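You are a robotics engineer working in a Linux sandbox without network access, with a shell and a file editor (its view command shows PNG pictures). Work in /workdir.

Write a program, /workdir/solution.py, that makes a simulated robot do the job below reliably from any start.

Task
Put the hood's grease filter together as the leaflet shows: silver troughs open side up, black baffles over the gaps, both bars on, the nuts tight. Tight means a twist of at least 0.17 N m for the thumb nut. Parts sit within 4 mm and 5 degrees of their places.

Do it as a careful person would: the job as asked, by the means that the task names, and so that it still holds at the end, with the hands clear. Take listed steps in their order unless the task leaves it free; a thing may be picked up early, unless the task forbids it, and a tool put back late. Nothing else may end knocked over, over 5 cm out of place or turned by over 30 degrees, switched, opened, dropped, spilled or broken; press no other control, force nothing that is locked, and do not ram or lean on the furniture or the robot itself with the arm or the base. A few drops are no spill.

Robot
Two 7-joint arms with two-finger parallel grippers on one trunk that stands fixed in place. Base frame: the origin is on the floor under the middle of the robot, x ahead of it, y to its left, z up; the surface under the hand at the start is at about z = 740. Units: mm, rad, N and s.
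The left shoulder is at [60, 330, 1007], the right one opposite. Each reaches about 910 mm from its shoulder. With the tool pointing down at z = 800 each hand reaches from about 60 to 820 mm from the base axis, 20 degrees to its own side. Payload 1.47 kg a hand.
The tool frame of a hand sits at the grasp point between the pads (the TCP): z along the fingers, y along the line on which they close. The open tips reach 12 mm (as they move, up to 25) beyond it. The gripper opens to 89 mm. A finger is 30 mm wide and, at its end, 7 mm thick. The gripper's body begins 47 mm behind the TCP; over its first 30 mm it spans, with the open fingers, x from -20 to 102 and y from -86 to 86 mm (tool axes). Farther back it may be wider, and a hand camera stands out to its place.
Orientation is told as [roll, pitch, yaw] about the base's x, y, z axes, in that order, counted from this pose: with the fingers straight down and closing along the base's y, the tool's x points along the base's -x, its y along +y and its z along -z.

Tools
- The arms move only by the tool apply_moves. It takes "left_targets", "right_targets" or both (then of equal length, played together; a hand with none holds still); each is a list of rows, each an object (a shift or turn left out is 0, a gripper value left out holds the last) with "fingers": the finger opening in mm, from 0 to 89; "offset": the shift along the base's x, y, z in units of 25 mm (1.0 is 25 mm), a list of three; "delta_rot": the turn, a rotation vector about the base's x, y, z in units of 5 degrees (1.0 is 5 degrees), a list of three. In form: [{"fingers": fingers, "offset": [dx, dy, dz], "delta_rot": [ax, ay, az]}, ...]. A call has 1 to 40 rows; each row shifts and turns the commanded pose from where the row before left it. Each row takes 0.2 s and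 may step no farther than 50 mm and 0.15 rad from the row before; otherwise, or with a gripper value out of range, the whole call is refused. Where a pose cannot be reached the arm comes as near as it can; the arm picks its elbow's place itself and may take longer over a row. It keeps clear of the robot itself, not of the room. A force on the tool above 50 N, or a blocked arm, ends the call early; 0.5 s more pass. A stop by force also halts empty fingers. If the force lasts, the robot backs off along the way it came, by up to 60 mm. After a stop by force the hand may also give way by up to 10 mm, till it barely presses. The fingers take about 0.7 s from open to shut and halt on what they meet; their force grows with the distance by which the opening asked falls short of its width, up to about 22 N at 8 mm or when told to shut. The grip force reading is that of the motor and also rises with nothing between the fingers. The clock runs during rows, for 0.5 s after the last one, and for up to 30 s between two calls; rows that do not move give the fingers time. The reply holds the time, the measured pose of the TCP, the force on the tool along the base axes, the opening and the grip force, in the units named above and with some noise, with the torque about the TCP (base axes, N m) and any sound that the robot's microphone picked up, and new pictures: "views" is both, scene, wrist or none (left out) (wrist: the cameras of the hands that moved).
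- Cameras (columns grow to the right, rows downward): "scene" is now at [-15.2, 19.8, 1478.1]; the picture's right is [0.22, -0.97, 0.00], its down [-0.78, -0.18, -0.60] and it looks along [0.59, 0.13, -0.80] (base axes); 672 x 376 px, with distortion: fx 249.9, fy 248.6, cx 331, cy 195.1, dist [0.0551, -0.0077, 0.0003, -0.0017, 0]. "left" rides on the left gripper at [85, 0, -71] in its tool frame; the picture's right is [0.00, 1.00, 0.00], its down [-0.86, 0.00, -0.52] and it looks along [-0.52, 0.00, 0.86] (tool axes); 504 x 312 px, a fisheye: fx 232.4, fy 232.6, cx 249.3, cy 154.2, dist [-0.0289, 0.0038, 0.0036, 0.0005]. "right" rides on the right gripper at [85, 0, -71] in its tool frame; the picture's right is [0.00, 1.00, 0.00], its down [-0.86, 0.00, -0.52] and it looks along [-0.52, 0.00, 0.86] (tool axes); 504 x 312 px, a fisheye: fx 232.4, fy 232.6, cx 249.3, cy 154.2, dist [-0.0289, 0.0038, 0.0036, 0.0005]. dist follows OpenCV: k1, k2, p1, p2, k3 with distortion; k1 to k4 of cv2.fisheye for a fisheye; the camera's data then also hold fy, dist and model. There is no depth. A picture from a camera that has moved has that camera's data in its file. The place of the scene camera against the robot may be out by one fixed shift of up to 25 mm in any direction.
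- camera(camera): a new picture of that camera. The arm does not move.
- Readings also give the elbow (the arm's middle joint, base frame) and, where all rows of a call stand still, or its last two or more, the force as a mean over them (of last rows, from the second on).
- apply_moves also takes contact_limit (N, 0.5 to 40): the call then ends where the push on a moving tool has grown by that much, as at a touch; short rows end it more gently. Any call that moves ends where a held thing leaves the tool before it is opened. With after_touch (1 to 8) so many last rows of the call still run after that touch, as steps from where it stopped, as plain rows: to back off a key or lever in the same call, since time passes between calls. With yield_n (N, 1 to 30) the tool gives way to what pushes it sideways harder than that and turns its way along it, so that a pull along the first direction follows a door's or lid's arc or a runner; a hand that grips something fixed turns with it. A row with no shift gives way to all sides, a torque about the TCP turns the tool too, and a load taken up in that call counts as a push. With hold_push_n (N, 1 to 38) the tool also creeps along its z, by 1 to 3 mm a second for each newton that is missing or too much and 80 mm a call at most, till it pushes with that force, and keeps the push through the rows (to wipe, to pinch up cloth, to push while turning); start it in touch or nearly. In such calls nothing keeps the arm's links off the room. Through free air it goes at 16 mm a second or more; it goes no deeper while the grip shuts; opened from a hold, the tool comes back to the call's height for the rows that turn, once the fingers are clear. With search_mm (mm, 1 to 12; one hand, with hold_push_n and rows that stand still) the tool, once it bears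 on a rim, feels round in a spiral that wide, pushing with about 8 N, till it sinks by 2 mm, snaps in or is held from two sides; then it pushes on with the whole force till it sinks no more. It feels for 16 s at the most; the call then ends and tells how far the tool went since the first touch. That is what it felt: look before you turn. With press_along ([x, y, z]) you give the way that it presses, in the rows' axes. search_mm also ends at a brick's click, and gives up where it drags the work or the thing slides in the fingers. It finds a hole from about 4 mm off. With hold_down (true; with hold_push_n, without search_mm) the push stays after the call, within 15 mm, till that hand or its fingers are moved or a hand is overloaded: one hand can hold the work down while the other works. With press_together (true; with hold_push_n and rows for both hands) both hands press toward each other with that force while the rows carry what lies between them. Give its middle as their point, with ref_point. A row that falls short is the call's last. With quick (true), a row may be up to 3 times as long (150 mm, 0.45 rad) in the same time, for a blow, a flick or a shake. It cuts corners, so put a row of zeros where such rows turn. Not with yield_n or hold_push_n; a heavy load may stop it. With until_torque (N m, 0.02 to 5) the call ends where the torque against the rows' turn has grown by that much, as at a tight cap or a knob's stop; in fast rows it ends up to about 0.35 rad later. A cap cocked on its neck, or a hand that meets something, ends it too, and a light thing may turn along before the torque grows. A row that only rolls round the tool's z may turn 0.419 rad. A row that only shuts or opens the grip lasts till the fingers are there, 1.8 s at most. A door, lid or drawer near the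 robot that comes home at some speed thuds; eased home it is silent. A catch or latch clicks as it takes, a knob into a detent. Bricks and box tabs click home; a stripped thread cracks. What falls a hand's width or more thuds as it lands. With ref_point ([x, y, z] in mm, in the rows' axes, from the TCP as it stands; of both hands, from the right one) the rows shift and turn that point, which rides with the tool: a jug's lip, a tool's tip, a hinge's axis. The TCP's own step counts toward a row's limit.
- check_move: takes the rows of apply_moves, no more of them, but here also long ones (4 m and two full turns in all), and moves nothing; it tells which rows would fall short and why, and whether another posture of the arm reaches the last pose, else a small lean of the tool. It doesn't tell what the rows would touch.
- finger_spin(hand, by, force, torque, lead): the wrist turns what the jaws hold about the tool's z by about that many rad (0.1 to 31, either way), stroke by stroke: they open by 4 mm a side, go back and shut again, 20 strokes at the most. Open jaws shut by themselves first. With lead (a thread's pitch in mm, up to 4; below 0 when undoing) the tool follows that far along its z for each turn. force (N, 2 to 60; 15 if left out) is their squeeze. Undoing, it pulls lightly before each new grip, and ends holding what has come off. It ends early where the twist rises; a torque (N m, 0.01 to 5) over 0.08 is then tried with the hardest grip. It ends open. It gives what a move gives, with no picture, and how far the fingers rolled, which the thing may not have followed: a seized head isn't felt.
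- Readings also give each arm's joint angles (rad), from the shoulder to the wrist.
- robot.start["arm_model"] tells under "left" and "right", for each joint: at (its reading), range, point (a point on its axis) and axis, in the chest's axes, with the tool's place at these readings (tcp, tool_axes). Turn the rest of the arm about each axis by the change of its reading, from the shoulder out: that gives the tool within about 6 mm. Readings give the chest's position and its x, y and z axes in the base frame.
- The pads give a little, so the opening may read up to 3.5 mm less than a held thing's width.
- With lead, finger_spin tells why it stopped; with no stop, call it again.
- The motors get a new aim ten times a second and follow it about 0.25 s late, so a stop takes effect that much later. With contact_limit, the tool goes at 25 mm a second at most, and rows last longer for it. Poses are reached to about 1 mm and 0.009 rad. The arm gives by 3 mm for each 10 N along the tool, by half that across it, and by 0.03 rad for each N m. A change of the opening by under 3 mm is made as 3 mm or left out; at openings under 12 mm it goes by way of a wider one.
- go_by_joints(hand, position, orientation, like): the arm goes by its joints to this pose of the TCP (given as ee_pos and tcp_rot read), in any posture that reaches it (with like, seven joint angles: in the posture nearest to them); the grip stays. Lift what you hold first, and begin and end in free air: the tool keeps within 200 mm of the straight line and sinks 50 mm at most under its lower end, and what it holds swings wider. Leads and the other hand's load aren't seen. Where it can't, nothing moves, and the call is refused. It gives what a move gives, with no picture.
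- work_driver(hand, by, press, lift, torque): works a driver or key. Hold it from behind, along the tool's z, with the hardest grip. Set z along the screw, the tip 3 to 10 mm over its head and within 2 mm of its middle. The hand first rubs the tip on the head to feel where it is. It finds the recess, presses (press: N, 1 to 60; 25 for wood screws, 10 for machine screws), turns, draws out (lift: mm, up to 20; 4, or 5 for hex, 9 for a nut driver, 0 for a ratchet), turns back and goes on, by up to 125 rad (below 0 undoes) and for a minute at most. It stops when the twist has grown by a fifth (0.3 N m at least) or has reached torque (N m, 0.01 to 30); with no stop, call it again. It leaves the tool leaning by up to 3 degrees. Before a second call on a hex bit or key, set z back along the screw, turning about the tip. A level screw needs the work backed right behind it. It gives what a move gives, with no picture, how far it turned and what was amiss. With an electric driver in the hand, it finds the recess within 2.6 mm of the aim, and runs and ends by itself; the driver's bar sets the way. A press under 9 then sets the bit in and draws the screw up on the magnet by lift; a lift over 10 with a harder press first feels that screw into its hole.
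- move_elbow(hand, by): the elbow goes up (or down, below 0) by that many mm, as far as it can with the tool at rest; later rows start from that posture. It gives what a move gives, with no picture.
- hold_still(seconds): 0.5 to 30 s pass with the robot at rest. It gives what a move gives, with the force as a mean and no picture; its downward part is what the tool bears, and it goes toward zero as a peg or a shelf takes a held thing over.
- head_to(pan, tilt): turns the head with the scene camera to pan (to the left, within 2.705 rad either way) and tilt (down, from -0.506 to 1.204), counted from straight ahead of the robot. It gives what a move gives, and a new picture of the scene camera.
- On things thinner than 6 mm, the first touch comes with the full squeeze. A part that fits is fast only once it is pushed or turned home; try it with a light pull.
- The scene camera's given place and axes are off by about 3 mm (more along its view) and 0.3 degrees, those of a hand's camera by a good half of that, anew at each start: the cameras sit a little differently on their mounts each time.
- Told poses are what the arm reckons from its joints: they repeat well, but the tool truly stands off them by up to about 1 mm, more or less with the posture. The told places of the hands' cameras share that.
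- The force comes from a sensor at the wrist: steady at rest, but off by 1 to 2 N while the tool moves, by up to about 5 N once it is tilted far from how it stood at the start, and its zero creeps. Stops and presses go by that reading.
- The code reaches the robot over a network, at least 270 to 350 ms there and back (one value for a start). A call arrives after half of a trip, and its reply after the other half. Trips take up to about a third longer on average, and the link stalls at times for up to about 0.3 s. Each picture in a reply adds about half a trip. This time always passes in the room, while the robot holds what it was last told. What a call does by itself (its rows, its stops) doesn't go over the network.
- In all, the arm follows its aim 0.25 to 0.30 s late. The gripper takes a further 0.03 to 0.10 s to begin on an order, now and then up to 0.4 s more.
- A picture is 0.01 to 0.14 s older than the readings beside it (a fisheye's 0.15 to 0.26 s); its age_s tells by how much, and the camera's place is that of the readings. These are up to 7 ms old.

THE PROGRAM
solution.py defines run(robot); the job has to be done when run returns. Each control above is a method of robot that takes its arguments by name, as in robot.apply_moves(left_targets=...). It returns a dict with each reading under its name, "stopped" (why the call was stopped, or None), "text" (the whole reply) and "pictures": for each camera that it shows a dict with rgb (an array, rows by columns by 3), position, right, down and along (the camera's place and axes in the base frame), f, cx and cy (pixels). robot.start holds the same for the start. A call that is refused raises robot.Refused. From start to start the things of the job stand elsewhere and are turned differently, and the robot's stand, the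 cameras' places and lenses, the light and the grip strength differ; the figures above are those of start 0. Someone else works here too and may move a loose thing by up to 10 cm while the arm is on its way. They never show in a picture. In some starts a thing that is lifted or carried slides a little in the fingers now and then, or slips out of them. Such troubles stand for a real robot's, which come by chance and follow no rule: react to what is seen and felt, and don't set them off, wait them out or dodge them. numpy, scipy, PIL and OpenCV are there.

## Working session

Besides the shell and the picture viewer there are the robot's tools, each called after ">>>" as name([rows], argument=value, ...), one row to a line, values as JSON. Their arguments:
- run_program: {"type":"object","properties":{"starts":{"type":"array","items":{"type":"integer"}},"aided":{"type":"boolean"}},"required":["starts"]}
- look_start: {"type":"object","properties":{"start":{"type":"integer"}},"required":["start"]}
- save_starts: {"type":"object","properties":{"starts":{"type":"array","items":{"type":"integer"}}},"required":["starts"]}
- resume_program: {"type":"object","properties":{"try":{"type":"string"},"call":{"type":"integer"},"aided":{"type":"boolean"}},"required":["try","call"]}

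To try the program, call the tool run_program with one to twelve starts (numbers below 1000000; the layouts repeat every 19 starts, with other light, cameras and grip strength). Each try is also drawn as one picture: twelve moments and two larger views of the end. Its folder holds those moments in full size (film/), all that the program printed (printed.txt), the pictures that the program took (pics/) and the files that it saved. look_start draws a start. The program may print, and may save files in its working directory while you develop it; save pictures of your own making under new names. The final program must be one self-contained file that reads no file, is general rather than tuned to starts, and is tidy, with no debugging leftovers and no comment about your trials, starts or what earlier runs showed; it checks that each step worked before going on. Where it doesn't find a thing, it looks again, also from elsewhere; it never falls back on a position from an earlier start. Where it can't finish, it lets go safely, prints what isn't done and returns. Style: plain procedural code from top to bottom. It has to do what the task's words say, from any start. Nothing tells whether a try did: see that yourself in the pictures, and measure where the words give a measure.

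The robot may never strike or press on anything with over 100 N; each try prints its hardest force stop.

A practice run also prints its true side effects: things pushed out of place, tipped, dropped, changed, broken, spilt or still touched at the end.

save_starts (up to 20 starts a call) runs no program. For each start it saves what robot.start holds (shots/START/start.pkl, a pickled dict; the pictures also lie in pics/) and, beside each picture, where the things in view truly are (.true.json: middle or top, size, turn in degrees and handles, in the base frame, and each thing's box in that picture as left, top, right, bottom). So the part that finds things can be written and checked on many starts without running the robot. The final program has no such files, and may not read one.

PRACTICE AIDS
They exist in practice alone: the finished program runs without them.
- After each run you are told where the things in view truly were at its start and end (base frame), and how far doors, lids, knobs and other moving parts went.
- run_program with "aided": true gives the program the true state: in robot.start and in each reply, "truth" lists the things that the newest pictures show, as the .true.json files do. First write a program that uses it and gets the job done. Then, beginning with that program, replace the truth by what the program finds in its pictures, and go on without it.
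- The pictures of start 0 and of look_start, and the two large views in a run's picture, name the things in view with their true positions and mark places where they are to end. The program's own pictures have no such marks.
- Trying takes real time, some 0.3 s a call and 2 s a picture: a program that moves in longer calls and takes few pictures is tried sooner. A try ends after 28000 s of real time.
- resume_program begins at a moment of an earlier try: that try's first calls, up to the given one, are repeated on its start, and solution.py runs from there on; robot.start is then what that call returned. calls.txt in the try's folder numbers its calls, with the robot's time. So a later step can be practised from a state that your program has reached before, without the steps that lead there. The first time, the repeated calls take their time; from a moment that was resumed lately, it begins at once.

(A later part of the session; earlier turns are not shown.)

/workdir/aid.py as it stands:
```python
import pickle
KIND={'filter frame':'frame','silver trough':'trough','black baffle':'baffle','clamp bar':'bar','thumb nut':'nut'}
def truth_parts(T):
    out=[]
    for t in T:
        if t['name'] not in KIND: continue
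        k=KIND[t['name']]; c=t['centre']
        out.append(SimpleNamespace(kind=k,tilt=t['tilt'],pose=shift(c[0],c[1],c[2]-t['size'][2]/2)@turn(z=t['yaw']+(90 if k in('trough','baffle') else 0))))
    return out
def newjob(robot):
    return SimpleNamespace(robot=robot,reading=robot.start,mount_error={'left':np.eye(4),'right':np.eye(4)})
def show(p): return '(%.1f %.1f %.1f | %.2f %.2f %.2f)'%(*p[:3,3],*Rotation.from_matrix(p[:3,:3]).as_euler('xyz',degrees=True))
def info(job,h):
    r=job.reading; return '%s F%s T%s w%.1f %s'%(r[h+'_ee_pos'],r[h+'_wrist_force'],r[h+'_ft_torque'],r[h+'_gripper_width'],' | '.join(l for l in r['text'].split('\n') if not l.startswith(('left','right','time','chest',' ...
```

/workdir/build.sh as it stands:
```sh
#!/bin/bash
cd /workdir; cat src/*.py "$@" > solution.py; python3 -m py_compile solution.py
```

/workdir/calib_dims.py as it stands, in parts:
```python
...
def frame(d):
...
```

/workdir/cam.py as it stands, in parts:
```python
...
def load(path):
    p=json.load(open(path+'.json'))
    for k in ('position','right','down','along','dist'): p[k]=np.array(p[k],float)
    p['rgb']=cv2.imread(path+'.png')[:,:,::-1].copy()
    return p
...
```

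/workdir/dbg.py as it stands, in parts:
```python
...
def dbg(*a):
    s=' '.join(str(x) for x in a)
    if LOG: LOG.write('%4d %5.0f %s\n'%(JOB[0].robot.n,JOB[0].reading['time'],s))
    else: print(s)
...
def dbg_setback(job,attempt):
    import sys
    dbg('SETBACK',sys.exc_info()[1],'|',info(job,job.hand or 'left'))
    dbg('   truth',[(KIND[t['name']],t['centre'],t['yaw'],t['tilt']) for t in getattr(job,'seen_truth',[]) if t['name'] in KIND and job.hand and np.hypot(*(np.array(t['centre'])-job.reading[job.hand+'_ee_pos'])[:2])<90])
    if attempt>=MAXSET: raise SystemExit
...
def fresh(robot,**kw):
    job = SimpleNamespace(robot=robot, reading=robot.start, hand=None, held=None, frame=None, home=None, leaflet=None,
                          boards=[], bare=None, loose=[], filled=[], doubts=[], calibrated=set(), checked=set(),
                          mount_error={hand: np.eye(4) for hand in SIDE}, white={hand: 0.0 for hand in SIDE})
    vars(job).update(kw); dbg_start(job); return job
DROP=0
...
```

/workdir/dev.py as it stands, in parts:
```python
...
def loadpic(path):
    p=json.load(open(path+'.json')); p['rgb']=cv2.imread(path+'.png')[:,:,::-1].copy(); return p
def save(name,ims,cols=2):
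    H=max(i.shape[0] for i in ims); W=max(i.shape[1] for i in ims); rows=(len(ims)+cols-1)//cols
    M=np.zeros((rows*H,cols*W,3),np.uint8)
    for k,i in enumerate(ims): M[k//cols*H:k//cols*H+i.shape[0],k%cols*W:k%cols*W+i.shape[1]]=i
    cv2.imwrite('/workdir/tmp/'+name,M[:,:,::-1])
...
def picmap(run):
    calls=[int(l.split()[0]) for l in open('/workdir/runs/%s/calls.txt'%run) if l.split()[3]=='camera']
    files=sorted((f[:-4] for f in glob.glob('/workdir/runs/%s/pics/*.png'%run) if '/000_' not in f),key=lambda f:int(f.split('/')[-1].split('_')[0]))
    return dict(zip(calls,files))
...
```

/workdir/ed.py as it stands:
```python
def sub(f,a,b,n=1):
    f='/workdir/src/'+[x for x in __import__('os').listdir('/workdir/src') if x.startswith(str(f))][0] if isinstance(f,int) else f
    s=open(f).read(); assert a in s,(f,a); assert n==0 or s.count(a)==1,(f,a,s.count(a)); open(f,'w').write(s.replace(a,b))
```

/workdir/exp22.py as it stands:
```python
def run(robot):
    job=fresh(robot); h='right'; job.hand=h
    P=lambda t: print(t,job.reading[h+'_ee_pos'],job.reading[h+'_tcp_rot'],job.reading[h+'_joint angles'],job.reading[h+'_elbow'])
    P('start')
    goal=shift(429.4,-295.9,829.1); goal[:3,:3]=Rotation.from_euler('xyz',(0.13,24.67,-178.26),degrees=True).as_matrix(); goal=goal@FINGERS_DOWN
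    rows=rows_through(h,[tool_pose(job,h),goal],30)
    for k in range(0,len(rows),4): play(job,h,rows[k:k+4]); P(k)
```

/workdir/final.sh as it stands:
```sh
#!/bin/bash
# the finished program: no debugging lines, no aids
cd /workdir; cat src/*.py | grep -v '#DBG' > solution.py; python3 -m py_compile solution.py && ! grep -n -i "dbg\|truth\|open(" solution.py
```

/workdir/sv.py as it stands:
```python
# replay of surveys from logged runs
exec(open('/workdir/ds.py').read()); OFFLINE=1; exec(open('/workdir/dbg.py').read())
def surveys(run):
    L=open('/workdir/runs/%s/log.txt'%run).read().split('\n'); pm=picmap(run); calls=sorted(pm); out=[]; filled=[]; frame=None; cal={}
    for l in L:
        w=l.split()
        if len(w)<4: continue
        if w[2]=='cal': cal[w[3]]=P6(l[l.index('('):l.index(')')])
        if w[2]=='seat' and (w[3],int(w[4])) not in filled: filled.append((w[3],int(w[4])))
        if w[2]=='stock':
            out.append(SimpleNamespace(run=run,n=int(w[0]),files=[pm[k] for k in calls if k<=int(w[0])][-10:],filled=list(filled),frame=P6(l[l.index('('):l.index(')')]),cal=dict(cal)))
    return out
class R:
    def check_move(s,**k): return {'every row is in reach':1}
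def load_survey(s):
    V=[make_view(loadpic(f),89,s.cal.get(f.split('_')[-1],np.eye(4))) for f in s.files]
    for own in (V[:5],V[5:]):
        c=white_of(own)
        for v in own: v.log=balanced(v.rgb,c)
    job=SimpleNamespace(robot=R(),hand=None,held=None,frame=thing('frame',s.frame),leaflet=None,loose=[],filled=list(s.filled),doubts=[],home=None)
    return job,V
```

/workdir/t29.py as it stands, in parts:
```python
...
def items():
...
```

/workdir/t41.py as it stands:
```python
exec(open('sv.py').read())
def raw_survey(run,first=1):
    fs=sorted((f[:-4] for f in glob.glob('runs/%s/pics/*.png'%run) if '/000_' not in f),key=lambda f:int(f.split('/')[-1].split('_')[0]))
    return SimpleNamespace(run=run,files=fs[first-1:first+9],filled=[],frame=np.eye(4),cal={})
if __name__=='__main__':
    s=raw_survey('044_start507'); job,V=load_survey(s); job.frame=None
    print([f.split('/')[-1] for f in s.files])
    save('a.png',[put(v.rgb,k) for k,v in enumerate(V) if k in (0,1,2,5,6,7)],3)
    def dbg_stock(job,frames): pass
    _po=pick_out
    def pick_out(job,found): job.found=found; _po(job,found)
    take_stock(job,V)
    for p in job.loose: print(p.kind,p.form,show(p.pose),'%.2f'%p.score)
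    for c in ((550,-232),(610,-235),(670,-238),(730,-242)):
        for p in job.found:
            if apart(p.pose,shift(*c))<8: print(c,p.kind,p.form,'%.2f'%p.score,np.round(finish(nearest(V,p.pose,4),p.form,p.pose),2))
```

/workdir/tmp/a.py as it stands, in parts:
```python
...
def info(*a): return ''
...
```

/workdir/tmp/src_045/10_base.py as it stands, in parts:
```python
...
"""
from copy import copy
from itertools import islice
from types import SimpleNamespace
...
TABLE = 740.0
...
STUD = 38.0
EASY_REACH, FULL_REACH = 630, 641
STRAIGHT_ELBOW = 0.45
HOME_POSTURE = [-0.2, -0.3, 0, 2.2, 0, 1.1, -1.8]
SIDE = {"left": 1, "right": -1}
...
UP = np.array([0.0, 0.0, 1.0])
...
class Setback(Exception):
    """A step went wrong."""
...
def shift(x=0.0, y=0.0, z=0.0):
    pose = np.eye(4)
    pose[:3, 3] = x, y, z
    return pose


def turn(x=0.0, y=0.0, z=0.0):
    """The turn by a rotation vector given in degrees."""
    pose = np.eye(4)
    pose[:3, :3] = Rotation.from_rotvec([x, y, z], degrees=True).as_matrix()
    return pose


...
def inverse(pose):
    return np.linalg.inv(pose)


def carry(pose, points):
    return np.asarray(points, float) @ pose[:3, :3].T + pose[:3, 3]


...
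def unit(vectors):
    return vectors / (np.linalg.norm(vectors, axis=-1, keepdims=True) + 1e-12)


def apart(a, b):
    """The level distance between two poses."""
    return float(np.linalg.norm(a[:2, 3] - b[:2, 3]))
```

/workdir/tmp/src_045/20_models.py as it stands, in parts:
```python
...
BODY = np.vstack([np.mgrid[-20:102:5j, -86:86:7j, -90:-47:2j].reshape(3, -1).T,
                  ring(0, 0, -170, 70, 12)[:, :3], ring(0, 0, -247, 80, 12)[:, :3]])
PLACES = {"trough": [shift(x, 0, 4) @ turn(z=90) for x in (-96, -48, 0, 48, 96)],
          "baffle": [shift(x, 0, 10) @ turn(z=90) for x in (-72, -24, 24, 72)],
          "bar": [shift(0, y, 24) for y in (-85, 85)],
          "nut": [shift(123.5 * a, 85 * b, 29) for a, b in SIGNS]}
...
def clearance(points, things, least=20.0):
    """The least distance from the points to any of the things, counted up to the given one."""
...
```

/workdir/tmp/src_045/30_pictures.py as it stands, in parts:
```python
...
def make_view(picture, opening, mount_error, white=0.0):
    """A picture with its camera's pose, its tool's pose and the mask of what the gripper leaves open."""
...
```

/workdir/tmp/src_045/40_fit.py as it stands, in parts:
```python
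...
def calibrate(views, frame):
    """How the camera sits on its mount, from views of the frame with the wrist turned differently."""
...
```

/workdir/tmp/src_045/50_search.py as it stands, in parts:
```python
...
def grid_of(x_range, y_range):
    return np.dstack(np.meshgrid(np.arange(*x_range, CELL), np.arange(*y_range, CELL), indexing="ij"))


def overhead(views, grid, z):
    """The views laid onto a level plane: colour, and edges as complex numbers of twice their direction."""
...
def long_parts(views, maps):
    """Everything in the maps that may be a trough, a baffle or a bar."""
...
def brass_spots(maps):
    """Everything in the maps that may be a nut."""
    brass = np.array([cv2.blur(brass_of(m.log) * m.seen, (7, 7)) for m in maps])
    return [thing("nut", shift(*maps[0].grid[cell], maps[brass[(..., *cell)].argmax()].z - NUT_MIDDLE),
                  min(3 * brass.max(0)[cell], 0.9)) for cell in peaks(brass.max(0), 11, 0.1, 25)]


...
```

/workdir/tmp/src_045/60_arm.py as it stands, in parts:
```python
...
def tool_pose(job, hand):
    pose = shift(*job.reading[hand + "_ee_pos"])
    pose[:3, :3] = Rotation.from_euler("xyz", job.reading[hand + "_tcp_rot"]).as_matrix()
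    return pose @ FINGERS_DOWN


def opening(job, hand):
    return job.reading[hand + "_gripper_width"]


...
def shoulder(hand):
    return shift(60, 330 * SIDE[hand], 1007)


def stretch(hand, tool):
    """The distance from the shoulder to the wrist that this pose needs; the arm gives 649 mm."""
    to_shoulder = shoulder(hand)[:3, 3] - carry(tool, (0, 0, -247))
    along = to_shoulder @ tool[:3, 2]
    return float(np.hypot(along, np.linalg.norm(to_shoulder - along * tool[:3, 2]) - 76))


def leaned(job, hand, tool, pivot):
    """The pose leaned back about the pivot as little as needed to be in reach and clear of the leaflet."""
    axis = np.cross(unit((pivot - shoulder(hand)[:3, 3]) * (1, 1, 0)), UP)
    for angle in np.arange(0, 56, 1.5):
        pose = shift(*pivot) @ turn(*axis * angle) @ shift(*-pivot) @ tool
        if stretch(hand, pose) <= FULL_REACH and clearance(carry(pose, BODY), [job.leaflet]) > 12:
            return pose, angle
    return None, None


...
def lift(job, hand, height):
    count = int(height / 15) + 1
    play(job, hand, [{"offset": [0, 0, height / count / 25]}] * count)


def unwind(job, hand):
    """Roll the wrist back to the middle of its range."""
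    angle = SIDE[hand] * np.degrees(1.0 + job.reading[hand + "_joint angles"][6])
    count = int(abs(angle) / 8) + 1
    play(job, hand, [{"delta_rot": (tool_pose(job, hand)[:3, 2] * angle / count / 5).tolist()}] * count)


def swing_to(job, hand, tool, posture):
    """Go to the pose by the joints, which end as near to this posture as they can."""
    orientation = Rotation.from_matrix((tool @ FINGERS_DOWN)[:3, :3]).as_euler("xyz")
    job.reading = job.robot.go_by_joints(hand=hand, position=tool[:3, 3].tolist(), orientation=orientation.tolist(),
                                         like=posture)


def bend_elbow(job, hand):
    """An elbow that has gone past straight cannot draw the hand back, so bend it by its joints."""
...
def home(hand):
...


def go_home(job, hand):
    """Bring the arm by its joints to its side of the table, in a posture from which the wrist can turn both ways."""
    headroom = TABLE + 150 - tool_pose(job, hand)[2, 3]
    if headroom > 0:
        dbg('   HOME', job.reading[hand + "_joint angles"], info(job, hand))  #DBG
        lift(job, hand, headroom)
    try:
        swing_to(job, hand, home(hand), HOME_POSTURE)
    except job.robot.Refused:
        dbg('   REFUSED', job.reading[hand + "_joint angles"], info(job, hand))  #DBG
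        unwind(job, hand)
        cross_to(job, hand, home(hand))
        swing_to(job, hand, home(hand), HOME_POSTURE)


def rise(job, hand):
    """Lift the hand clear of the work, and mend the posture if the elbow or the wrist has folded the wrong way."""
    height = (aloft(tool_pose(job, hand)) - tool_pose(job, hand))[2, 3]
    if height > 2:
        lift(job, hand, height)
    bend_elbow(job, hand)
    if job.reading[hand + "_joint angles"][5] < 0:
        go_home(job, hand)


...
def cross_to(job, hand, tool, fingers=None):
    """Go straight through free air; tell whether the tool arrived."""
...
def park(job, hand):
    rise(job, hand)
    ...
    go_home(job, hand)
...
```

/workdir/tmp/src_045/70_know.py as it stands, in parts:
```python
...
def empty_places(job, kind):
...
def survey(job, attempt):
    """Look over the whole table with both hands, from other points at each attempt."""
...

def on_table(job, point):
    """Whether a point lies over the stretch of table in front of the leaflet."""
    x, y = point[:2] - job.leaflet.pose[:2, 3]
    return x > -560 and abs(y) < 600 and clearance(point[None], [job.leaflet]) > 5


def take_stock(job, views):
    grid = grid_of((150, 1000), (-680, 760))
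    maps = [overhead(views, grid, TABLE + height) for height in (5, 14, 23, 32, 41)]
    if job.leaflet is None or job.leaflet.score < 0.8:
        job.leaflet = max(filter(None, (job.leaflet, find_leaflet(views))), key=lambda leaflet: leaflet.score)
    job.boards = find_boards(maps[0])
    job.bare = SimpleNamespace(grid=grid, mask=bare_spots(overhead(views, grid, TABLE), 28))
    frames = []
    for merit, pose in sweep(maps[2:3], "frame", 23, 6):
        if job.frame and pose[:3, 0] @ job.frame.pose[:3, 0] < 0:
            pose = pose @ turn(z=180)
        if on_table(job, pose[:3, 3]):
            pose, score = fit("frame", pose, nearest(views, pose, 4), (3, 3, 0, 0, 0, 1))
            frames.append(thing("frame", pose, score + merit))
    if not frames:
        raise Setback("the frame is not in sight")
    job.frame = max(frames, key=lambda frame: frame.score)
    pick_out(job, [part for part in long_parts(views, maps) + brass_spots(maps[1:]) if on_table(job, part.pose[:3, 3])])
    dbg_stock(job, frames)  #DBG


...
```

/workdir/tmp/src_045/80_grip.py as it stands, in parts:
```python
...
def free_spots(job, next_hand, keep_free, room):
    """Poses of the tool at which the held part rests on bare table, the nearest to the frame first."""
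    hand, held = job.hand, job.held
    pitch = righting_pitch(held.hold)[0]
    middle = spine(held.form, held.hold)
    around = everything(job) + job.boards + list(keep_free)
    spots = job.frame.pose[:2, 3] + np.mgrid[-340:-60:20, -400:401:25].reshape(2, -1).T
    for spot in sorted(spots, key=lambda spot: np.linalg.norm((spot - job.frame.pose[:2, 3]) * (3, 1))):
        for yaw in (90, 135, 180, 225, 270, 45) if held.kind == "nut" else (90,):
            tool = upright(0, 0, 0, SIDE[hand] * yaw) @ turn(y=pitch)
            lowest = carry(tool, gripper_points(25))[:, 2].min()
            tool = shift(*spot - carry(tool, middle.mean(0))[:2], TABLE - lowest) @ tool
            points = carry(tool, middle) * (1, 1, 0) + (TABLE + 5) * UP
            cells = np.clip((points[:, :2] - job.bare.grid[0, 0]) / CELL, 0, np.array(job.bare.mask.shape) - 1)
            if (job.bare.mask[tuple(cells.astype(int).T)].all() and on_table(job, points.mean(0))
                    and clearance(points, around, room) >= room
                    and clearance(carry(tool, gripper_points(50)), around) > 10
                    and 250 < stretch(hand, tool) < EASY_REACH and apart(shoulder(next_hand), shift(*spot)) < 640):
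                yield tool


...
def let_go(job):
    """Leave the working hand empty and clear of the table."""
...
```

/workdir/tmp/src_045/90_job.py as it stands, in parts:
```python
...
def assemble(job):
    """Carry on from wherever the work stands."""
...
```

```bash
cd /workdir; python3 - <<'E'
from ed import sub
sub(60,'''def go_home(job, hand):
''','''def pose_at(job, hand, joints):
    """The tool's pose at these joint angles."""
    model = job.robot.start["arm_model"][hand]
    pose = shift(*model["tcp"])
    pose[:3, :3] = np.transpose(model["tool_axes"])
    for angle, at, point, axis in reversed(list(zip(joints, model["at"], model["point"], model["axis"]))):
        pose = shift(*point) @ turn(*np.degrees(angle - at) * np.array(axis)) @ inverse(shift(*point)) @ pose
    return shift(*job.reading["chest position"]) @ pose


def unfold(job, hand):
    """Lead the joints to the home posture in short steps, by a way that keeps the gripper in free air."""
    def room(joints):
        x, y, z = carry(pose_at(job, hand, joints), BODY).T
        return min(z.min() - TABLE - 130, x.min() - 130, 750 - x.max(), 330 - abs(SIDE[hand] * y - 330).max(), 30)

    start = np.array(job.reading[hand + "_joint angles"])
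    spread = np.abs(HOME_POSTURE - start) / 3 + 0.2
    ways = [np.vstack([np.linspace(start, between, 6)[1:], np.linspace(between, HOME_POSTURE, 6)[1:]])
            for between in job.random.normal((start + HOME_POSTURE) / 2, spread, (60, 7)) if 0.6 < between[3] < 2.9]
    dbg('   UNFOLD', start, sorted(round(min(map(room, way))) for way in ways)[-8:])  #DBG
    for joints in max(ways, key=lambda way: min(map(room, way)) - 5 * np.ptp(way, axis=0).sum()):
        swing_to(job, hand, pose_at(job, hand, joints), joints.tolist())
        dbg('   step', joints.round(2), job.reading[hand + "_joint angles"], job.reading[hand + "_ee_pos"], job.reading[hand + "_elbow"])  #DBG


def go_home(job, hand):
''')
sub(60,'''        unwind(job, hand)
        cross_to(job, hand, home(hand))
        swing_to(job, hand, home(hand), HOME_POSTURE)
''','''        cross_to(job, hand, home(hand))
        unfold(job, hand)
        swing_to(job, hand, home(hand), HOME_POSTURE)
''')
sub(90,'''white={hand: 0.0 for hand in SIDE})
''','''white={hand: 0.0 for hand in SIDE},
                          random=np.random.default_rng(0))
''')
s=open('dbg.py').read().replace("white={hand: 0.0 for hand in SIDE})","white={hand: 0.0 for hand in SIDE}, random=np.random.default_rng(0))"); open('dbg.py','w').write(s)
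import pickle,glob
d=pickle.load(open(sorted(glob.glob('shots/*/start.pkl'))[0],'rb'))
open('exp22.py','w').write('''MODEL=%r
def run(robot):
    print('arm_model' in robot.start); robot.start.setdefault('arm_model',MODEL)
    job=fresh(robot); h='right'; job.hand=h
    P=lambda t: print(t,job.reading[h+'_ee_pos'],job.reading[h+'_tcp_rot'],job.reading[h+'_joint angles'],job.reading[h+'_elbow'],opening(job,h))
    P('start'); print(show(inverse(tool_pose(job,h))@pose_at(job,h,job.reading[h+'_joint angles'])))
    for k in range(4):
        try: go_home(job,h); break
        except robot.Refused as e: print(e)
    P('end'); print(open('log.txt').read())
'''%d['arm_model'])
E
./build.sh aid.py dbg.py exp22.py
```

```text
(no output)
```

>>> resume_program(try="045_start521", call=410)

```text
start 521: the program ran to its end; ended at 745 s after 18 calls; force stops 0; side effects: filter nut2 is still touched; picture: runs/047_start521/film.png
truly, at the start (base frame, mm): filter frame middle [582.0, 44.0, 759.0], turned -7.0 degrees; silver trough middle [454.0, 329.0, 752.0], turned 0.0 degrees; silver trough middle [550.0, 286.0, 756.0], turned 3.0 degrees; silver trough middle [625.0, 315.0, 756.0], turned 0.0 degrees; silver trough middle [685.0, 315.0, 756.0], turned 0.0 degrees; silver trough middle [765.0, 265.0, 756.0], turned 176.0 degrees; black baffle middle [565.0, -235.0, 755.0], turned 0.0 degrees; black baffle middle [625.0, -235.0, 755.0], turned 0.0 degrees; black baffle middle [685.0, -235.0, 755.0], turned 0.0 degrees; black baffle middle [745.0, -235.0, 755.0], turned 0.0 degrees; clamp bar middle [630.0, 453.0, 759.0], turned 0.0 degrees; clamp bar middle [630.0, -373.0, 759.0], turned 0.0 degrees; thumb nut middle [459.0, -120.0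, 747.0], turned -118.0 degrees; thumb nut middle [473.0, -230.0, 755.0], turned -126.0 degrees; thumb nut middle [463.0, -293.0, 751.0], turned 168.0 degrees; thumb nut middle [509.0, -156.0, 755.0], turned 57.0 degrees
truly, at the end (base frame, mm): filter frame middle [585.0, 46.0, 759.0], turned -7.0 degrees; silver trough middle [680.0, 34.0, 752.0], turned -7.0 degrees; silver trough middle [633.0, 39.0, 752.0], turned -7.0 degrees; silver trough middle [586.0, 45.0, 752.0], turned -7.0 degrees; silver trough middle [537.0, 51.0, 752.0], turned -7.0 degrees; silver trough middle [490.0, 58.0, 752.0], turned -7.0 degrees; black baffle middle [608.0, 44.0, 757.0], turned -7.0 degrees; black baffle middle [563.0, 48.0, 757.0], turned -7.0 degrees; black baffle middle [515.0, 54.0, 757.0], turned -7.0 degrees; black baffle middle [658.0, 38.0, 757.0], turned 173.0 degrees; clamp bar middle [596.0, 130.0, 775.0], turned -7.0 degrees; clamp bar middle [576.0, -39.0, 775.0], turned -7.0 degrees; thumb nut middle [459.0, -120.0, 747.0], turned -118.0 degrees; thumb nut middle [473.0, -231.0, 755.0], turned -126.0 degrees; thumb nut middle [400.0, -399.0, 979.0], turned -101.0 degrees; thumb nut middle [509.0, -156.0, 755.0], turned 57.0 degrees
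262, 1.087, 1.962, 2.021, 2.152, -1.653, -3.063]
   2   724    UNFOLD [-1.262  1.087  1.962  2.021  2.152 -1.653 -3.063] [30, 30, 30, 30, 30, 30, 30, 30]
   3   726    step [-1.25  0.82  1.79  2.01  1.8  -1.2  -2.89] [-1.25, 0.81, 1.782, 2.002, 1.806, -1.185, -2.902] [543.7, -406.2, 997.3] [173.0, -507.9, 1217.1]
   4   727    step [-1.23  0.55  1.61  1.99  1.44 -0.74 -2.72] [-1.236, 0.494, 1.581, 1.993, 1.471, -0.684, -2.704] [657.6, -409.0, 1070.7] [155.1, -443.9, 1264.9]
   6   727    REFUSED [-1.236, 0.494, 1.581, 1.993, 1.471, -0.684, -2.704] [657.6, -409.0, 1070.7] F[-1.1, -0.3, -1.7] T[-0.01, -0.25, 0.05] w24.3 
   7   730    SHORT (400.0 -400.0 1000.0 | 0.00 0.00 -90.00) (-8.2 221.1 -60.8 | -47.73 18.68 26.88) [-1.234, 0.812, 1.803, 1.946, 1.539, -1.037, -3.06]
   7   730    UNFOLD [-1.234  0.812  1.803  1.946  1.539 -1.037 -3.06 ] [27, 30, 30, 30, 30, 30, 30, 30]
   8   731    step [-1.09  0.57  1.46  2.05  1.41 -0.67 -3.01] [-1.073, 0.494, 1.407, 2.051, 1.436, -0.599, -2.983] [660.8, -373.3, 1006.1] [174.9, -434.0, 1261.0]
   9   733    step [-0.95  0.33  1.12  2.15  1.27 -0.3  -2.96] [-0.906, 0.29, 1.059, 2.176, 1.166, -0.274, -2.822] [665.6, -373.2, 972.7] [163.0, -386.8, 1280.0]
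  10   734    step [-0.81  0.08  0.78  2.25  1.14  0.07 -2.91] [-0.796, 0.084, 0.77, 2.243, 1.14, 0.072, -2.901] [638.3, -397.3, 972.1] [130.0, -348.9, 1296.1]
  11   735    step [-0.67 -0.16  0.44  2.34  1.01  0.44 -2.86] [-0.688, -0.166, 0.468, 2.347, 1.023, 0.436, -2.864] [580.5, -419.8, 998.4] [72.9, -309.9, 1303.9]
  12   737    step [-0.52 -0.4   0.1   2.44  0.88  0.81 -2.81] [-0.534, -0.407, 0.113, 2.445, 0.88, 0.806, -2.803] [499.1, -423.9, 1032.5] [5.0, -290.1, 1296.9]
  13   738    step [-0.46 -0.38  0.08  2.4   0.7   0.87 -2.6 ] [-0.419, -0.382, 0.047, 2.398, 0.689, 0.857, -2.597] [496.0, -408.1, 1030.2] [6.1, -303.2, 1297.9]
  14   740    step [-0.39 -0.36  0.06  2.35  0.53  0.92 -2.4 ] [-0.41, -0.361, 0.075, 2.344, 0.534, 0.929, -2.41] [490.6, -399.2, 1027.2] [11.1, -305.1, 1299.9]
  15   741    step [-0.33 -0.34  0.04  2.3   0.35  0.98 -2.2 ] [-0.332, -0.34, 0.042, 2.297, 0.351, 0.984, -2.208] [484.4, -398.3, 1025.4] [15.2, -311.8, 1301.1]
  16   742    step [-0.26 -0.32  0.02  2.25  0.18  1.04 -2.  ] [-0.253, -0.318, 0.01, 2.246, 0.171, 1.044, -1.998] [478.3, -403.4, 1026.2] [19.9, -319.2, 1302.2]
  17   743    step [-0.2 -0.3  0.   2.2  0.   1.1 -1.8] [-0.178, -0.298, -0.019, 2.197, -0.009, 1.103, -1.791] [474.5, -413.9, 1031.3] [24.0, -324.9, 1302.0]
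```

```bash
cd /workdir; head -6 runs/047_start521/printed.txt | cut -c1-250; cat > t46.py <<'E'
exec(open('t41.py').read().split("if __name__")[0])
def dbg_stock(job,frames): pass
_po=pick_out
def pick_out(job,found): job.found=found; _po(job,found)
run='045_start515'; pm=picmap(run); ks=sorted(pm)
T={k:make_view(loadpic(pm[k]),89,np.eye(4)).tool for k in ks[-310:]}
hi=[k for k in T if abs(T[k][2,3]-950)<3]
low=[k for k in T if k not in hi and k>hi[0]]
print([(k,pm[k][-5:],int(T[k][0,3]),int(T[k][1,3])) for k in low[:66:3]])
ims=[]
for j in (0,1,2):
    sel=hi[len(hi)-10*(j+1):len(hi)-10*j]
    s=SimpleNamespace(run=run,files=[pm[k] for k in sel],filled=[(k,n) for k in PLACES for n in range(len(PLACES[k])) if (k,n)!=('nut',0)],frame=shift(568,34,740)@turn(z=164),cal={})
    job,V=load_survey(s); take_stock(job,V)
    print(job.leaflet.pose[:2,3],[(*p.pose[:3,3].round().tolist(),round(float(p.score),2)) for p in job.found if p.kind=='nut'])
    m=overhead(V,grid_of((150,1000),(-680,760)),TABLE+14); ims.append(np.clip((np.exp(m.log)-20)*m.seen[...,None],0,255).astype(np.uint8)[::-1,::-1])
save('a.png',ims[:2],2)
E
python3 t46.py
```

```text
True
start [403.2, -391.3, 991.4] [0.021, 0.021, -2.334] [-1.262, 1.087, 1.962, 2.023, 2.152, -1.653, -3.063] [181.9, -553.1, 1161.0] 24.3
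(-0.4 -0.1 0.4 | -0.06 -0.04 -0.12)
it found no way there; nothing moved
end [399.7, -399.7, 1000.1] [0.002, 0.0, -1.572] [-0.176, -0.44, -0.023, 2.37, -0.009, 1.211, -1.763] [-16.1, -318.0, 1294.1] 24.3
   1   722    REFUSED [-1.262, 1.087, 1.962, 2.023, 2.152, -1.653, -3.063] [403.2, -391.3, 991.4] F[-1.2, -0.8, -1.5] T[0.11, -0.19, 0.0] w24.3 
[(545, 'right', 655, -66), (576, 'right', 534, -259), (583, 'right', 540, -275), (642, 'right', 425, -9), (648, 'right', 533, -176), (661, 'right', 475, 152), (688, 'right', 474, 152), (694, 'right', 670, -92), (723, '_left', 436, 0), (754, '_left', 481, 163), (785, '_left', 437, 2), (816, '_left', 481, 164), (847, '_left', 481, 164), (878, '_left', 437, 0), (907, 'right', 671, -93), (936, '_left', 481, 164), (967, '_left', 437, 1), (996, 'right', 672, -94), (1025, '_left', 482, 164), (1056, '_left', 437, 1), (1085, 'right', 672, -94), (1114, '_left', 480, 166)]
[850.    7.5] [(658.0, -82.0, 772.0, 0.9), (430.0, -12.0, 772.0, 0.9), (474.0, 158.0, 763.0, 0.86)]
[850.   0.] [(426.0, -12.0, 763.0, 0.9), (666.0, -80.0, 763.0, 0.9), (472.0, 154.0, 763.0, 0.9)]
[850.   -4.5] [(472.0, 154.0, 763.0, 0.9), (430.0, -12.0, 772.0, 0.9), (666.0, -82.0, 763.0, 0.9)]
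```

View /workdir/tmp/a.png

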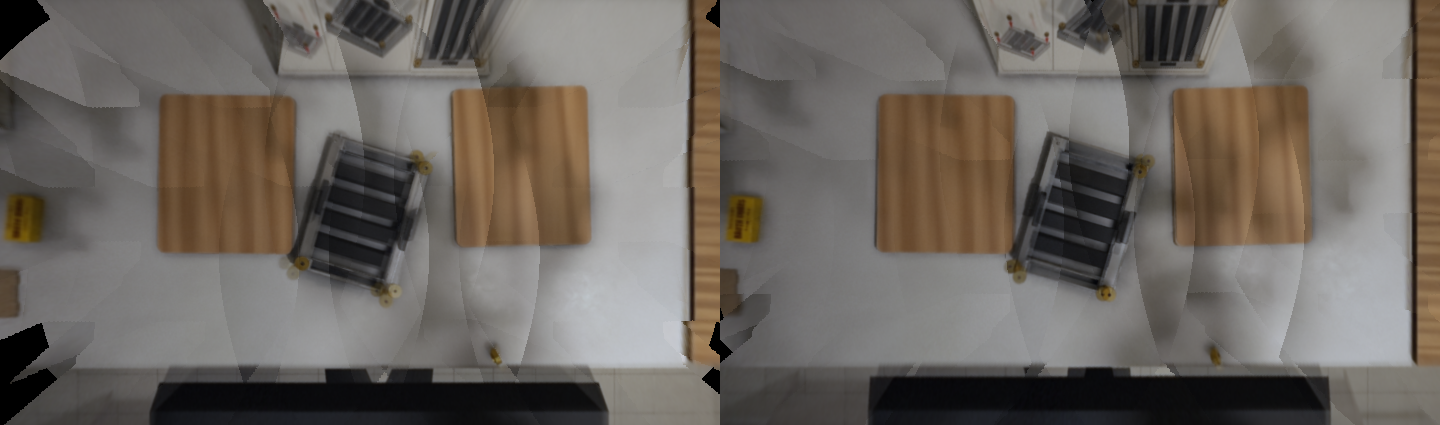

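```bash
cd /workdir; python3 - <<'E'
from ed import sub
sub(10,'EASY_REACH, FULL_REACH = 630, 641','LEAST_REACH, EASY_REACH, FULL_REACH = 250, 630, 641')
sub(10,'from copy import copy\n','from contextlib import suppress\nfrom copy import copy\n')
sub(80,'250 < stretch(hand, tool) < EASY_REACH and apart(shoulder(next_hand), shift(*spot)) < 640):','LEAST_REACH < stretch(hand, tool) < EASY_REACH\n                    and apart(shoulder(next_hand), shift(*spot)) < 640):')
sub(60,'''    """The pose leaned back about the pivot as little as needed to be in reach and clear of the leaflet."""
    axis = np.cross(unit((pivot - shoulder(hand)[:3, 3]) * (1, 1, 0)), UP)
''','''    """The pose leaned about the pivot as little as needed to be in reach and clear of the leaflet."""
    axis = np.cross(unit((pivot - shoulder(hand)[:3, 3]) * (1, 1, 0)), UP) * np.sign(stretch(hand, tool) - LEAST_REACH)
''')
sub(60,'if stretch(hand, pose) <= FULL_REACH and clearance','if LEAST_REACH <= stretch(hand, pose) <= FULL_REACH and clearance')
sub(60,'''                                         like=posture)
''','''                                         like=posture)
    if job.reading["stopped"]:
        raise Setback(f"the {hand} arm was stopped: {job.reading['stopped']}")
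''')
s=open('src/60_arm.py').read()
a=s.index('def unfold('); b=s.index('def rise(')
s=s[:a]+'''def unfold(job, hand):
    """Lead the joints toward the home posture in short steps, by a way that keeps the gripper in free air."""
    def danger(joints):
        x, y, z = carry(pose_at(job, hand, joints), BODY).T
        return max(TABLE + 160 - z.min(), 160 - x.min(), x.max() - 720, abs(SIDE[hand] * y - 330).max() - 300, 0) ** 2

    start = np.array(job.reading[hand + "_joint angles"])
    between = job.random.normal((start + HOME_POSTURE) / 2, np.abs(HOME_POSTURE - start) / 3 + 0.2, (60, 7))
    ways = [np.vstack([np.linspace(start, joints, 6)[1:], np.linspace(joints, HOME_POSTURE, 6)[1:]])
            for joints in np.clip(between, [-2.9, -1.8, -2.9, 0.6, -2.9, -1.5, -2.9], [2.9, 1.8, *[2.9] * 5])]
    dbg('   UNFOLD', start, sorted(round(sum(map(danger, way))) for way in ways)[:8])  #DBG
    for joints in min(ways, key=lambda way: sum(map(danger, way)) + 100 * np.ptp(way, axis=0).sum()):
        swing_to(job, hand, pose_at(job, hand, joints), joints.tolist())
        dbg('   step', job.reading[hand + "_joint angles"], job.reading[hand + "_ee_pos"], job.reading[hand + "_elbow"])  #DBG


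def go_home(job, hand):
    """Bring the arm by its joints to its side of the table, in a posture from which the wrist can turn both ways."""
    headroom = TABLE + 150 - tool_pose(job, hand)[2, 3]
    if headroom > 0:
        dbg('   HOME', job.reading[hand + "_joint angles"], info(job, hand))  #DBG
        lift(job, hand, headroom)
    for _ in range(5):
        with suppress(job.robot.Refused):
            swing_to(job, hand, home(hand), HOME_POSTURE)
            return
        dbg('   REFUSED', job.reading[hand + "_joint angles"], info(job, hand))  #DBG
        with suppress(job.robot.Refused):
            unfold(job, hand)
    raise Setback(f"the {hand} arm does not unfold")


'''+s[b:]
open('src/60_arm.py','w').write(s)
sub(70,'''def on_table(job, point):
    """Whether a point lies over the stretch of table in front of the leaflet."""
    x, y = point[:2] - job.leaflet.pose[:2, 3]
    return x > -560 and abs(y) < 600 and clearance(point[None], [job.leaflet]) > 5
''','''def on_table(job, point, margin=35):
    """Whether a point lies over the stretch of table in front of the leaflet, so far from its near edge."""
    x, y = point[:2] - job.leaflet.pose[:2, 3]
    return x > margin - 595 and abs(y) < 600 and clearance(point[None], [job.leaflet]) > 5
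''')
sub(70,'''    pick_out(job, [part for part in long_parts(views, maps) + brass_spots(maps[1:]) if on_table(job, part.pose[:3, 3])])
''','''    found = long_parts(views, maps) + brass_spots(maps[1:])
    pick_out(job, [part for part in found if on_table(job, part.pose[:3, 3], 0)])
''')
E
python3 t46.py; awk '$1>=403 && $1<=404' runs/045_start521/calls.txt; awk '$1>=690 && $1<=702{printf "%s %s | ",$1,$4}' runs/045_start515/calls.txt
```

```text
[(545, 'right', 655, -66), (576, 'right', 534, -259), (583, 'right', 540, -275), (642, 'right', 425, -9), (648, 'right', 533, -176), (661, 'right', 475, 152), (688, 'right', 474, 152), (694, 'right', 670, -92), (723, '_left', 436, 0), (754, '_left', 481, 163), (785, '_left', 437, 2), (816, '_left', 481, 164), (847, '_left', 481, 164), (878, '_left', 437, 0), (907, 'right', 671, -93), (936, '_left', 481, 164), (967, '_left', 437, 1), (996, 'right', 672, -94), (1025, '_left', 482, 164), (1056, '_left', 437, 1), (1085, 'right', 672, -94), (1114, '_left', 480, 166)]
[850.    7.5] [(658.0, -82.0, 772.0, 0.9), (430.0, -12.0, 772.0, 0.9), (282.0, -234.0, 745.0, 0.9), (474.0, 158.0, 763.0, 0.86)]
[850.   0.] [(426.0, -12.0, 763.0, 0.9), (284.0, -232.0, 745.0, 0.9), (666.0, -80.0, 763.0, 0.9), (472.0, 154.0, 763.0, 0.9)]
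[850.   -4.5] [(472.0, 154.0, 763.0, 0.9), (430.0, -12.0, 772.0, 0.9), (666.0, -82.0, 763.0, 0.9), (284.0, -232.0, 745.0, 0.87)]
403 704.7 s apply_moves
404 706.5 s apply_moves
690 camera | 691 apply_moves | 692 camera | 693 apply_moves | 694 camera | 695 apply_moves | 696 apply_moves | 697 camera | 698 apply_moves | 699 camera | 700 apply_moves | 701 camera | 702 apply_moves | 
```

```bash
cd /workdir; cat > mkstate.py <<'E'
# offline calibration from a final-build run's pictures
exec(open('t41.py').read().split("if __name__")[0])
def dbg_stock(job,frames): pass
def long_parts(v,m): return []
def cal_of(run):
    job,V=load_survey(raw_survey(run)); job.frame=None; take_stock(job,V); out={}; home=job.frame.pose
    for first in (11,14):
        fs=raw_survey(run,first).files[:3]; e,job.frame.pose=calibrate([make_view(loadpic(f),89,np.eye(4)) for f in fs],job.frame.pose); out[fs[0].split('_')[-1]]=e.round(5).tolist()
    return out,home.round(4).tolist()
if __name__=='__main__':
    print('CAL=%r'%{r:cal_of(r) for r in sys.argv[1:]})
E
python3 mkstate.py 045_start515 045_start521 > exp23.py; cat >> exp23.py <<'E'
def run(robot):
    job=fresh(robot); t=robot.start['time']
    if 705<t<708:
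        h='right'; job.hand=h; go_home(job,h); print(job.reading[h+'_joint angles']); return
    cal,home_=CAL['045_start521' if t<800 else '045_start515']
    job.mount_error={h:np.array(v) for h,v in cal.items()}; job.calibrated=set(SIDE); job.home=np.array(home_); job.hand='left' if t<800 else 'right'
    job.filled=[(k,n) for k in PLACES for n in range(len(PLACES[k])) if k!='nut']
    survey(job,0)
    if t>800: job.filled+=[('nut',n) for n in range(4) if apart(job.frame.pose@PLACES['nut'][n],shift(710,79))>30]
    job.checked=set(job.filled)
    for attempt in range(6):
        try:
            let_go(job); survey(job,attempt); assemble(job); break
        except (Setback,robot.Refused) as e: print(e); dbg_setback(job,0)
    let_go(job); park(job,job.hand); print(empty_places(job,'nut'))
E
./build.sh aid.py dbg.py exp23.py; cut -c1-200 exp23.py | head -1; sed -n 694p runs/045_start515/calls.txt
```

```text
CAL={'045_start515': ({'right': [[1.0, -1e-05, 0.00033, 1.22983], [1e-05, 1.0, 0.001, -1.75918], [-0.00033, -0.001, 1.0, 0.62342], [0.0, 0.0, 0.0, 1.0]], 'left': [[1.0, -0.00061, 0.00116, 0.3183], [0.
694 1683.0 s camera
```

>>> resume_program(try="045_start521", call=404)

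```text
start 521: the program ran to its end; ended at 722 s after 12 calls; force stops 0; side effects: filter nut2 is still touched; picture: runs/048_start521/film.png
truly, at the start (base frame, mm): filter frame middle [582.0, 44.0, 759.0], turned -7.0 degrees; silver trough middle [454.0, 329.0, 752.0], turned 0.0 degrees; silver trough middle [550.0, 286.0, 756.0], turned 3.0 degrees; silver trough middle [625.0, 315.0, 756.0], turned 0.0 degrees; silver trough middle [685.0, 315.0, 756.0], turned 0.0 degrees; silver trough middle [765.0, 265.0, 756.0], turned 176.0 degrees; black baffle middle [565.0, -235.0, 755.0], turned 0.0 degrees; black baffle middle [625.0, -235.0, 755.0], turned 0.0 degrees; black baffle middle [685.0, -235.0, 755.0], turned 0.0 degrees; black baffle middle [745.0, -235.0, 755.0], turned 0.0 degrees; clamp bar middle [630.0, 453.0, 759.0], turned 0.0 degrees; clamp bar middle [630.0, -373.0, 759.0], turned 0.0 degrees; thumb nut middle [459.0, -120.0, 747.0], turned -118.0 degrees; thumb nut middle [473.0, -230.0, 755.0], turned -126.0 degrees; thumb nut middle [463.0, -293.0, 751.0], turned 168.0 degrees; thumb nut middle [509.0, -156.0, 755.0], turned 57.0 degrees
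truly, at the end (base frame, mm): filter frame middle [585.0, 46.0, 759.0], turned -7.0 degrees; silver trough middle [680.0, 34.0, 752.0], turned -7.0 degrees; silver trough middle [633.0, 39.0, 752.0], turned -7.0 degrees; silver trough middle [586.0, 45.0, 752.0], turned -7.0 degrees; silver trough middle [537.0, 51.0, 752.0], turned -7.0 degrees; silver trough middle [490.0, 58.0, 752.0], turned -7.0 degrees; black baffle middle [608.0, 44.0, 757.0], turned -7.0 degrees; black baffle middle [563.0, 48.0, 757.0], turned -7.0 degrees; black baffle middle [515.0, 54.0, 757.0], turned -7.0 degrees; black baffle middle [658.0, 38.0, 757.0], turned 173.0 degrees; clamp bar middle [596.0, 130.0, 775.0], turned -7.0 degrees; clamp bar middle [576.0, -39.0, 775.0], turned -7.0 degrees; thumb nut middle [459.0, -120.0, 747.0], turned -118.0 degrees; thumb nut middle [473.0, -231.0, 755.0], turned -126.0 degrees; thumb nut middle [400.0, -399.0, 979.0], turned -101.0 degrees; thumb nut middle [509.0, -156.0, 755.0], turned 57.0 degrees
[-0.154, -0.438, -0.042, 2.367, -0.017, 1.213, -1.759]
```

>>> resume_program(try="045_start515", call=694)

```text
start 515: the program ran to its end; ended at 2095 s after 130 calls; force stops 0; side effects: none; picture: runs/049_start515/film.png
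truly, at the start (base frame, mm): filter frame middle [655.0, 10.0, 759.0], turned 163.0 degrees; silver trough middle [525.0, 279.0, 756.0], turned -1.0 degrees; silver trough middle [585.0, 278.0, 756.0], turned -1.0 degrees; silver trough middle [645.0, 278.0, 756.0], turned -1.0 degrees; silver trough middle [705.0, 277.0, 756.0], turned -1.0 degrees; silver trough middle [765.0, 276.0, 756.0], turned -1.0 degrees; black baffle middle [602.0, -258.0, 755.0], turned 1.0 degrees; black baffle middle [662.0, -257.0, 755.0], turned 1.0 degrees; black baffle middle [736.0, -235.0, 755.0], turned -177.0 degrees; black baffle middle [782.0, -254.0, 755.0], turned 1.0 degrees; clamp bar middle [728.0, 405.0, 759.0], turned 176.0 degrees; clamp bar middle [522.0, -387.0, 759.0], turned 0.0 degrees; thumb nut middle [546.0, -171.0, 755.0], turned -15.0 degrees; thumb nut middle [507.0, -165.0, 755.0], turned -149.0 degrees; thumb nut middle [507.0, -228.0, 755.0], turned -93.0 degrees; thumb nut middle [539.0, -276.0, 755.0], turned -32.0 degrees
truly, at the end (base frame, mm): filter frame middle [650.0, 12.0, 759.0], turned 163.0 degrees; silver trough middle [742.0, -15.0, 752.0], turned -17.0 degrees; silver trough middle [696.0, -2.0, 752.0], turned -17.0 degrees; silver trough middle [650.0, 13.0, 752.0], turned -17.0 degrees; silver trough middle [604.0, 26.0, 752.0], turned -17.0 degrees; silver trough middle [559.0, 40.0, 752.0], turned -17.0 degrees; black baffle middle [720.0, -9.0, 757.0], turned -17.0 degrees; black baffle middle [673.0, 6.0, 757.0], turned -17.0 degrees; black baffle middle [627.0, 20.0, 757.0], turned 163.0 degrees; black baffle middle [581.0, 34.0, 757.0], turned -17.0 degrees; clamp bar middle [675.0, 94.0, 775.0], turned 163.0 degrees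; clamp bar middle [626.0, -69.0, 775.0], turned -17.0 degrees; thumb nut middle [557.0, 129.0, 777.0], turned -11.0 degrees; thumb nut middle [792.0, 58.0, 777.0], turned 97.0 degrees; thumb nut middle [744.0, -105.0, 777.0], turned -10.0 degrees; thumb nut middle [508.0, -34.0, 777.0], turned -78.0 degrees
[]
```

```bash
cd /workdir && ./final.sh && wc -l solution.py && awk 'length>120' solution.py | head && grep -n "DBG\|dbg\|start 0\|trial" solution.py | head; python3 -c "import ast;ast.parse(open('solution.py').read())" && rm -rf tmp/src_050 && cp -r src tmp/src_050 && cp solution.py tmp/solution_050.py; md5sum solution.py
```

```text
1709 solution.py
af07449ea928abac66a842d75de32786  solution.py
```

```bash
cd /workdir && cat > tmp/unused.py <<'EOF'
import ast,re
src=open('solution.py').read()
t=ast.parse(src)
names=[]
for n in t.body:
    if isinstance(n,(ast.FunctionDef,ast.ClassDef)): names.append(n.name)
    elif isinstance(n,ast.Assign):
        for tg in n.targets:
            for x in ast.walk(tg):
                if isinstance(x,ast.Name): names.append(x.id)
    elif isinstance(n,(ast.Import,ast.ImportFrom)):
        for a in n.names: names.append((a.asname or a.name).split('.')[0])
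used={}
for x in ast.walk(t):
    if isinstance(x,ast.Name) and isinstance(x.ctx,ast.Load): used[x.id]=used.get(x.id,0)+1
print('unused',[n for n in names if n not in used])
import collections
print('dups',[n for n,c in collections.Counter(names).items() if c>1])
import builtins
# undefined names
defined=set(names)|set(dir(builtins))
for f in t.body:
    if isinstance(f,ast.FunctionDef):
        loc=set()
        for x in ast.walk(f):
            if isinstance(x,ast.Name) and isinstance(x.ctx,(ast.Store,ast.Del)): loc.add(x.id)
            if isinstance(x,ast.arg): loc.add(x.arg)
            if isinstance(x,ast.FunctionDef): loc.add(x.name)
            if isinstance(x,ast.ExceptHandler) and x.name: loc.add(x.name)
        for x in ast.walk(f):
            if isinstance(x,ast.Name) and isinstance(x.ctx,ast.Load) and x.id not in loc and x.id not in defined:
                print('undefined',f.name,x.id)
EOF
python3 tmp/unused.py
```

```text
unused ['run']
dups []
```

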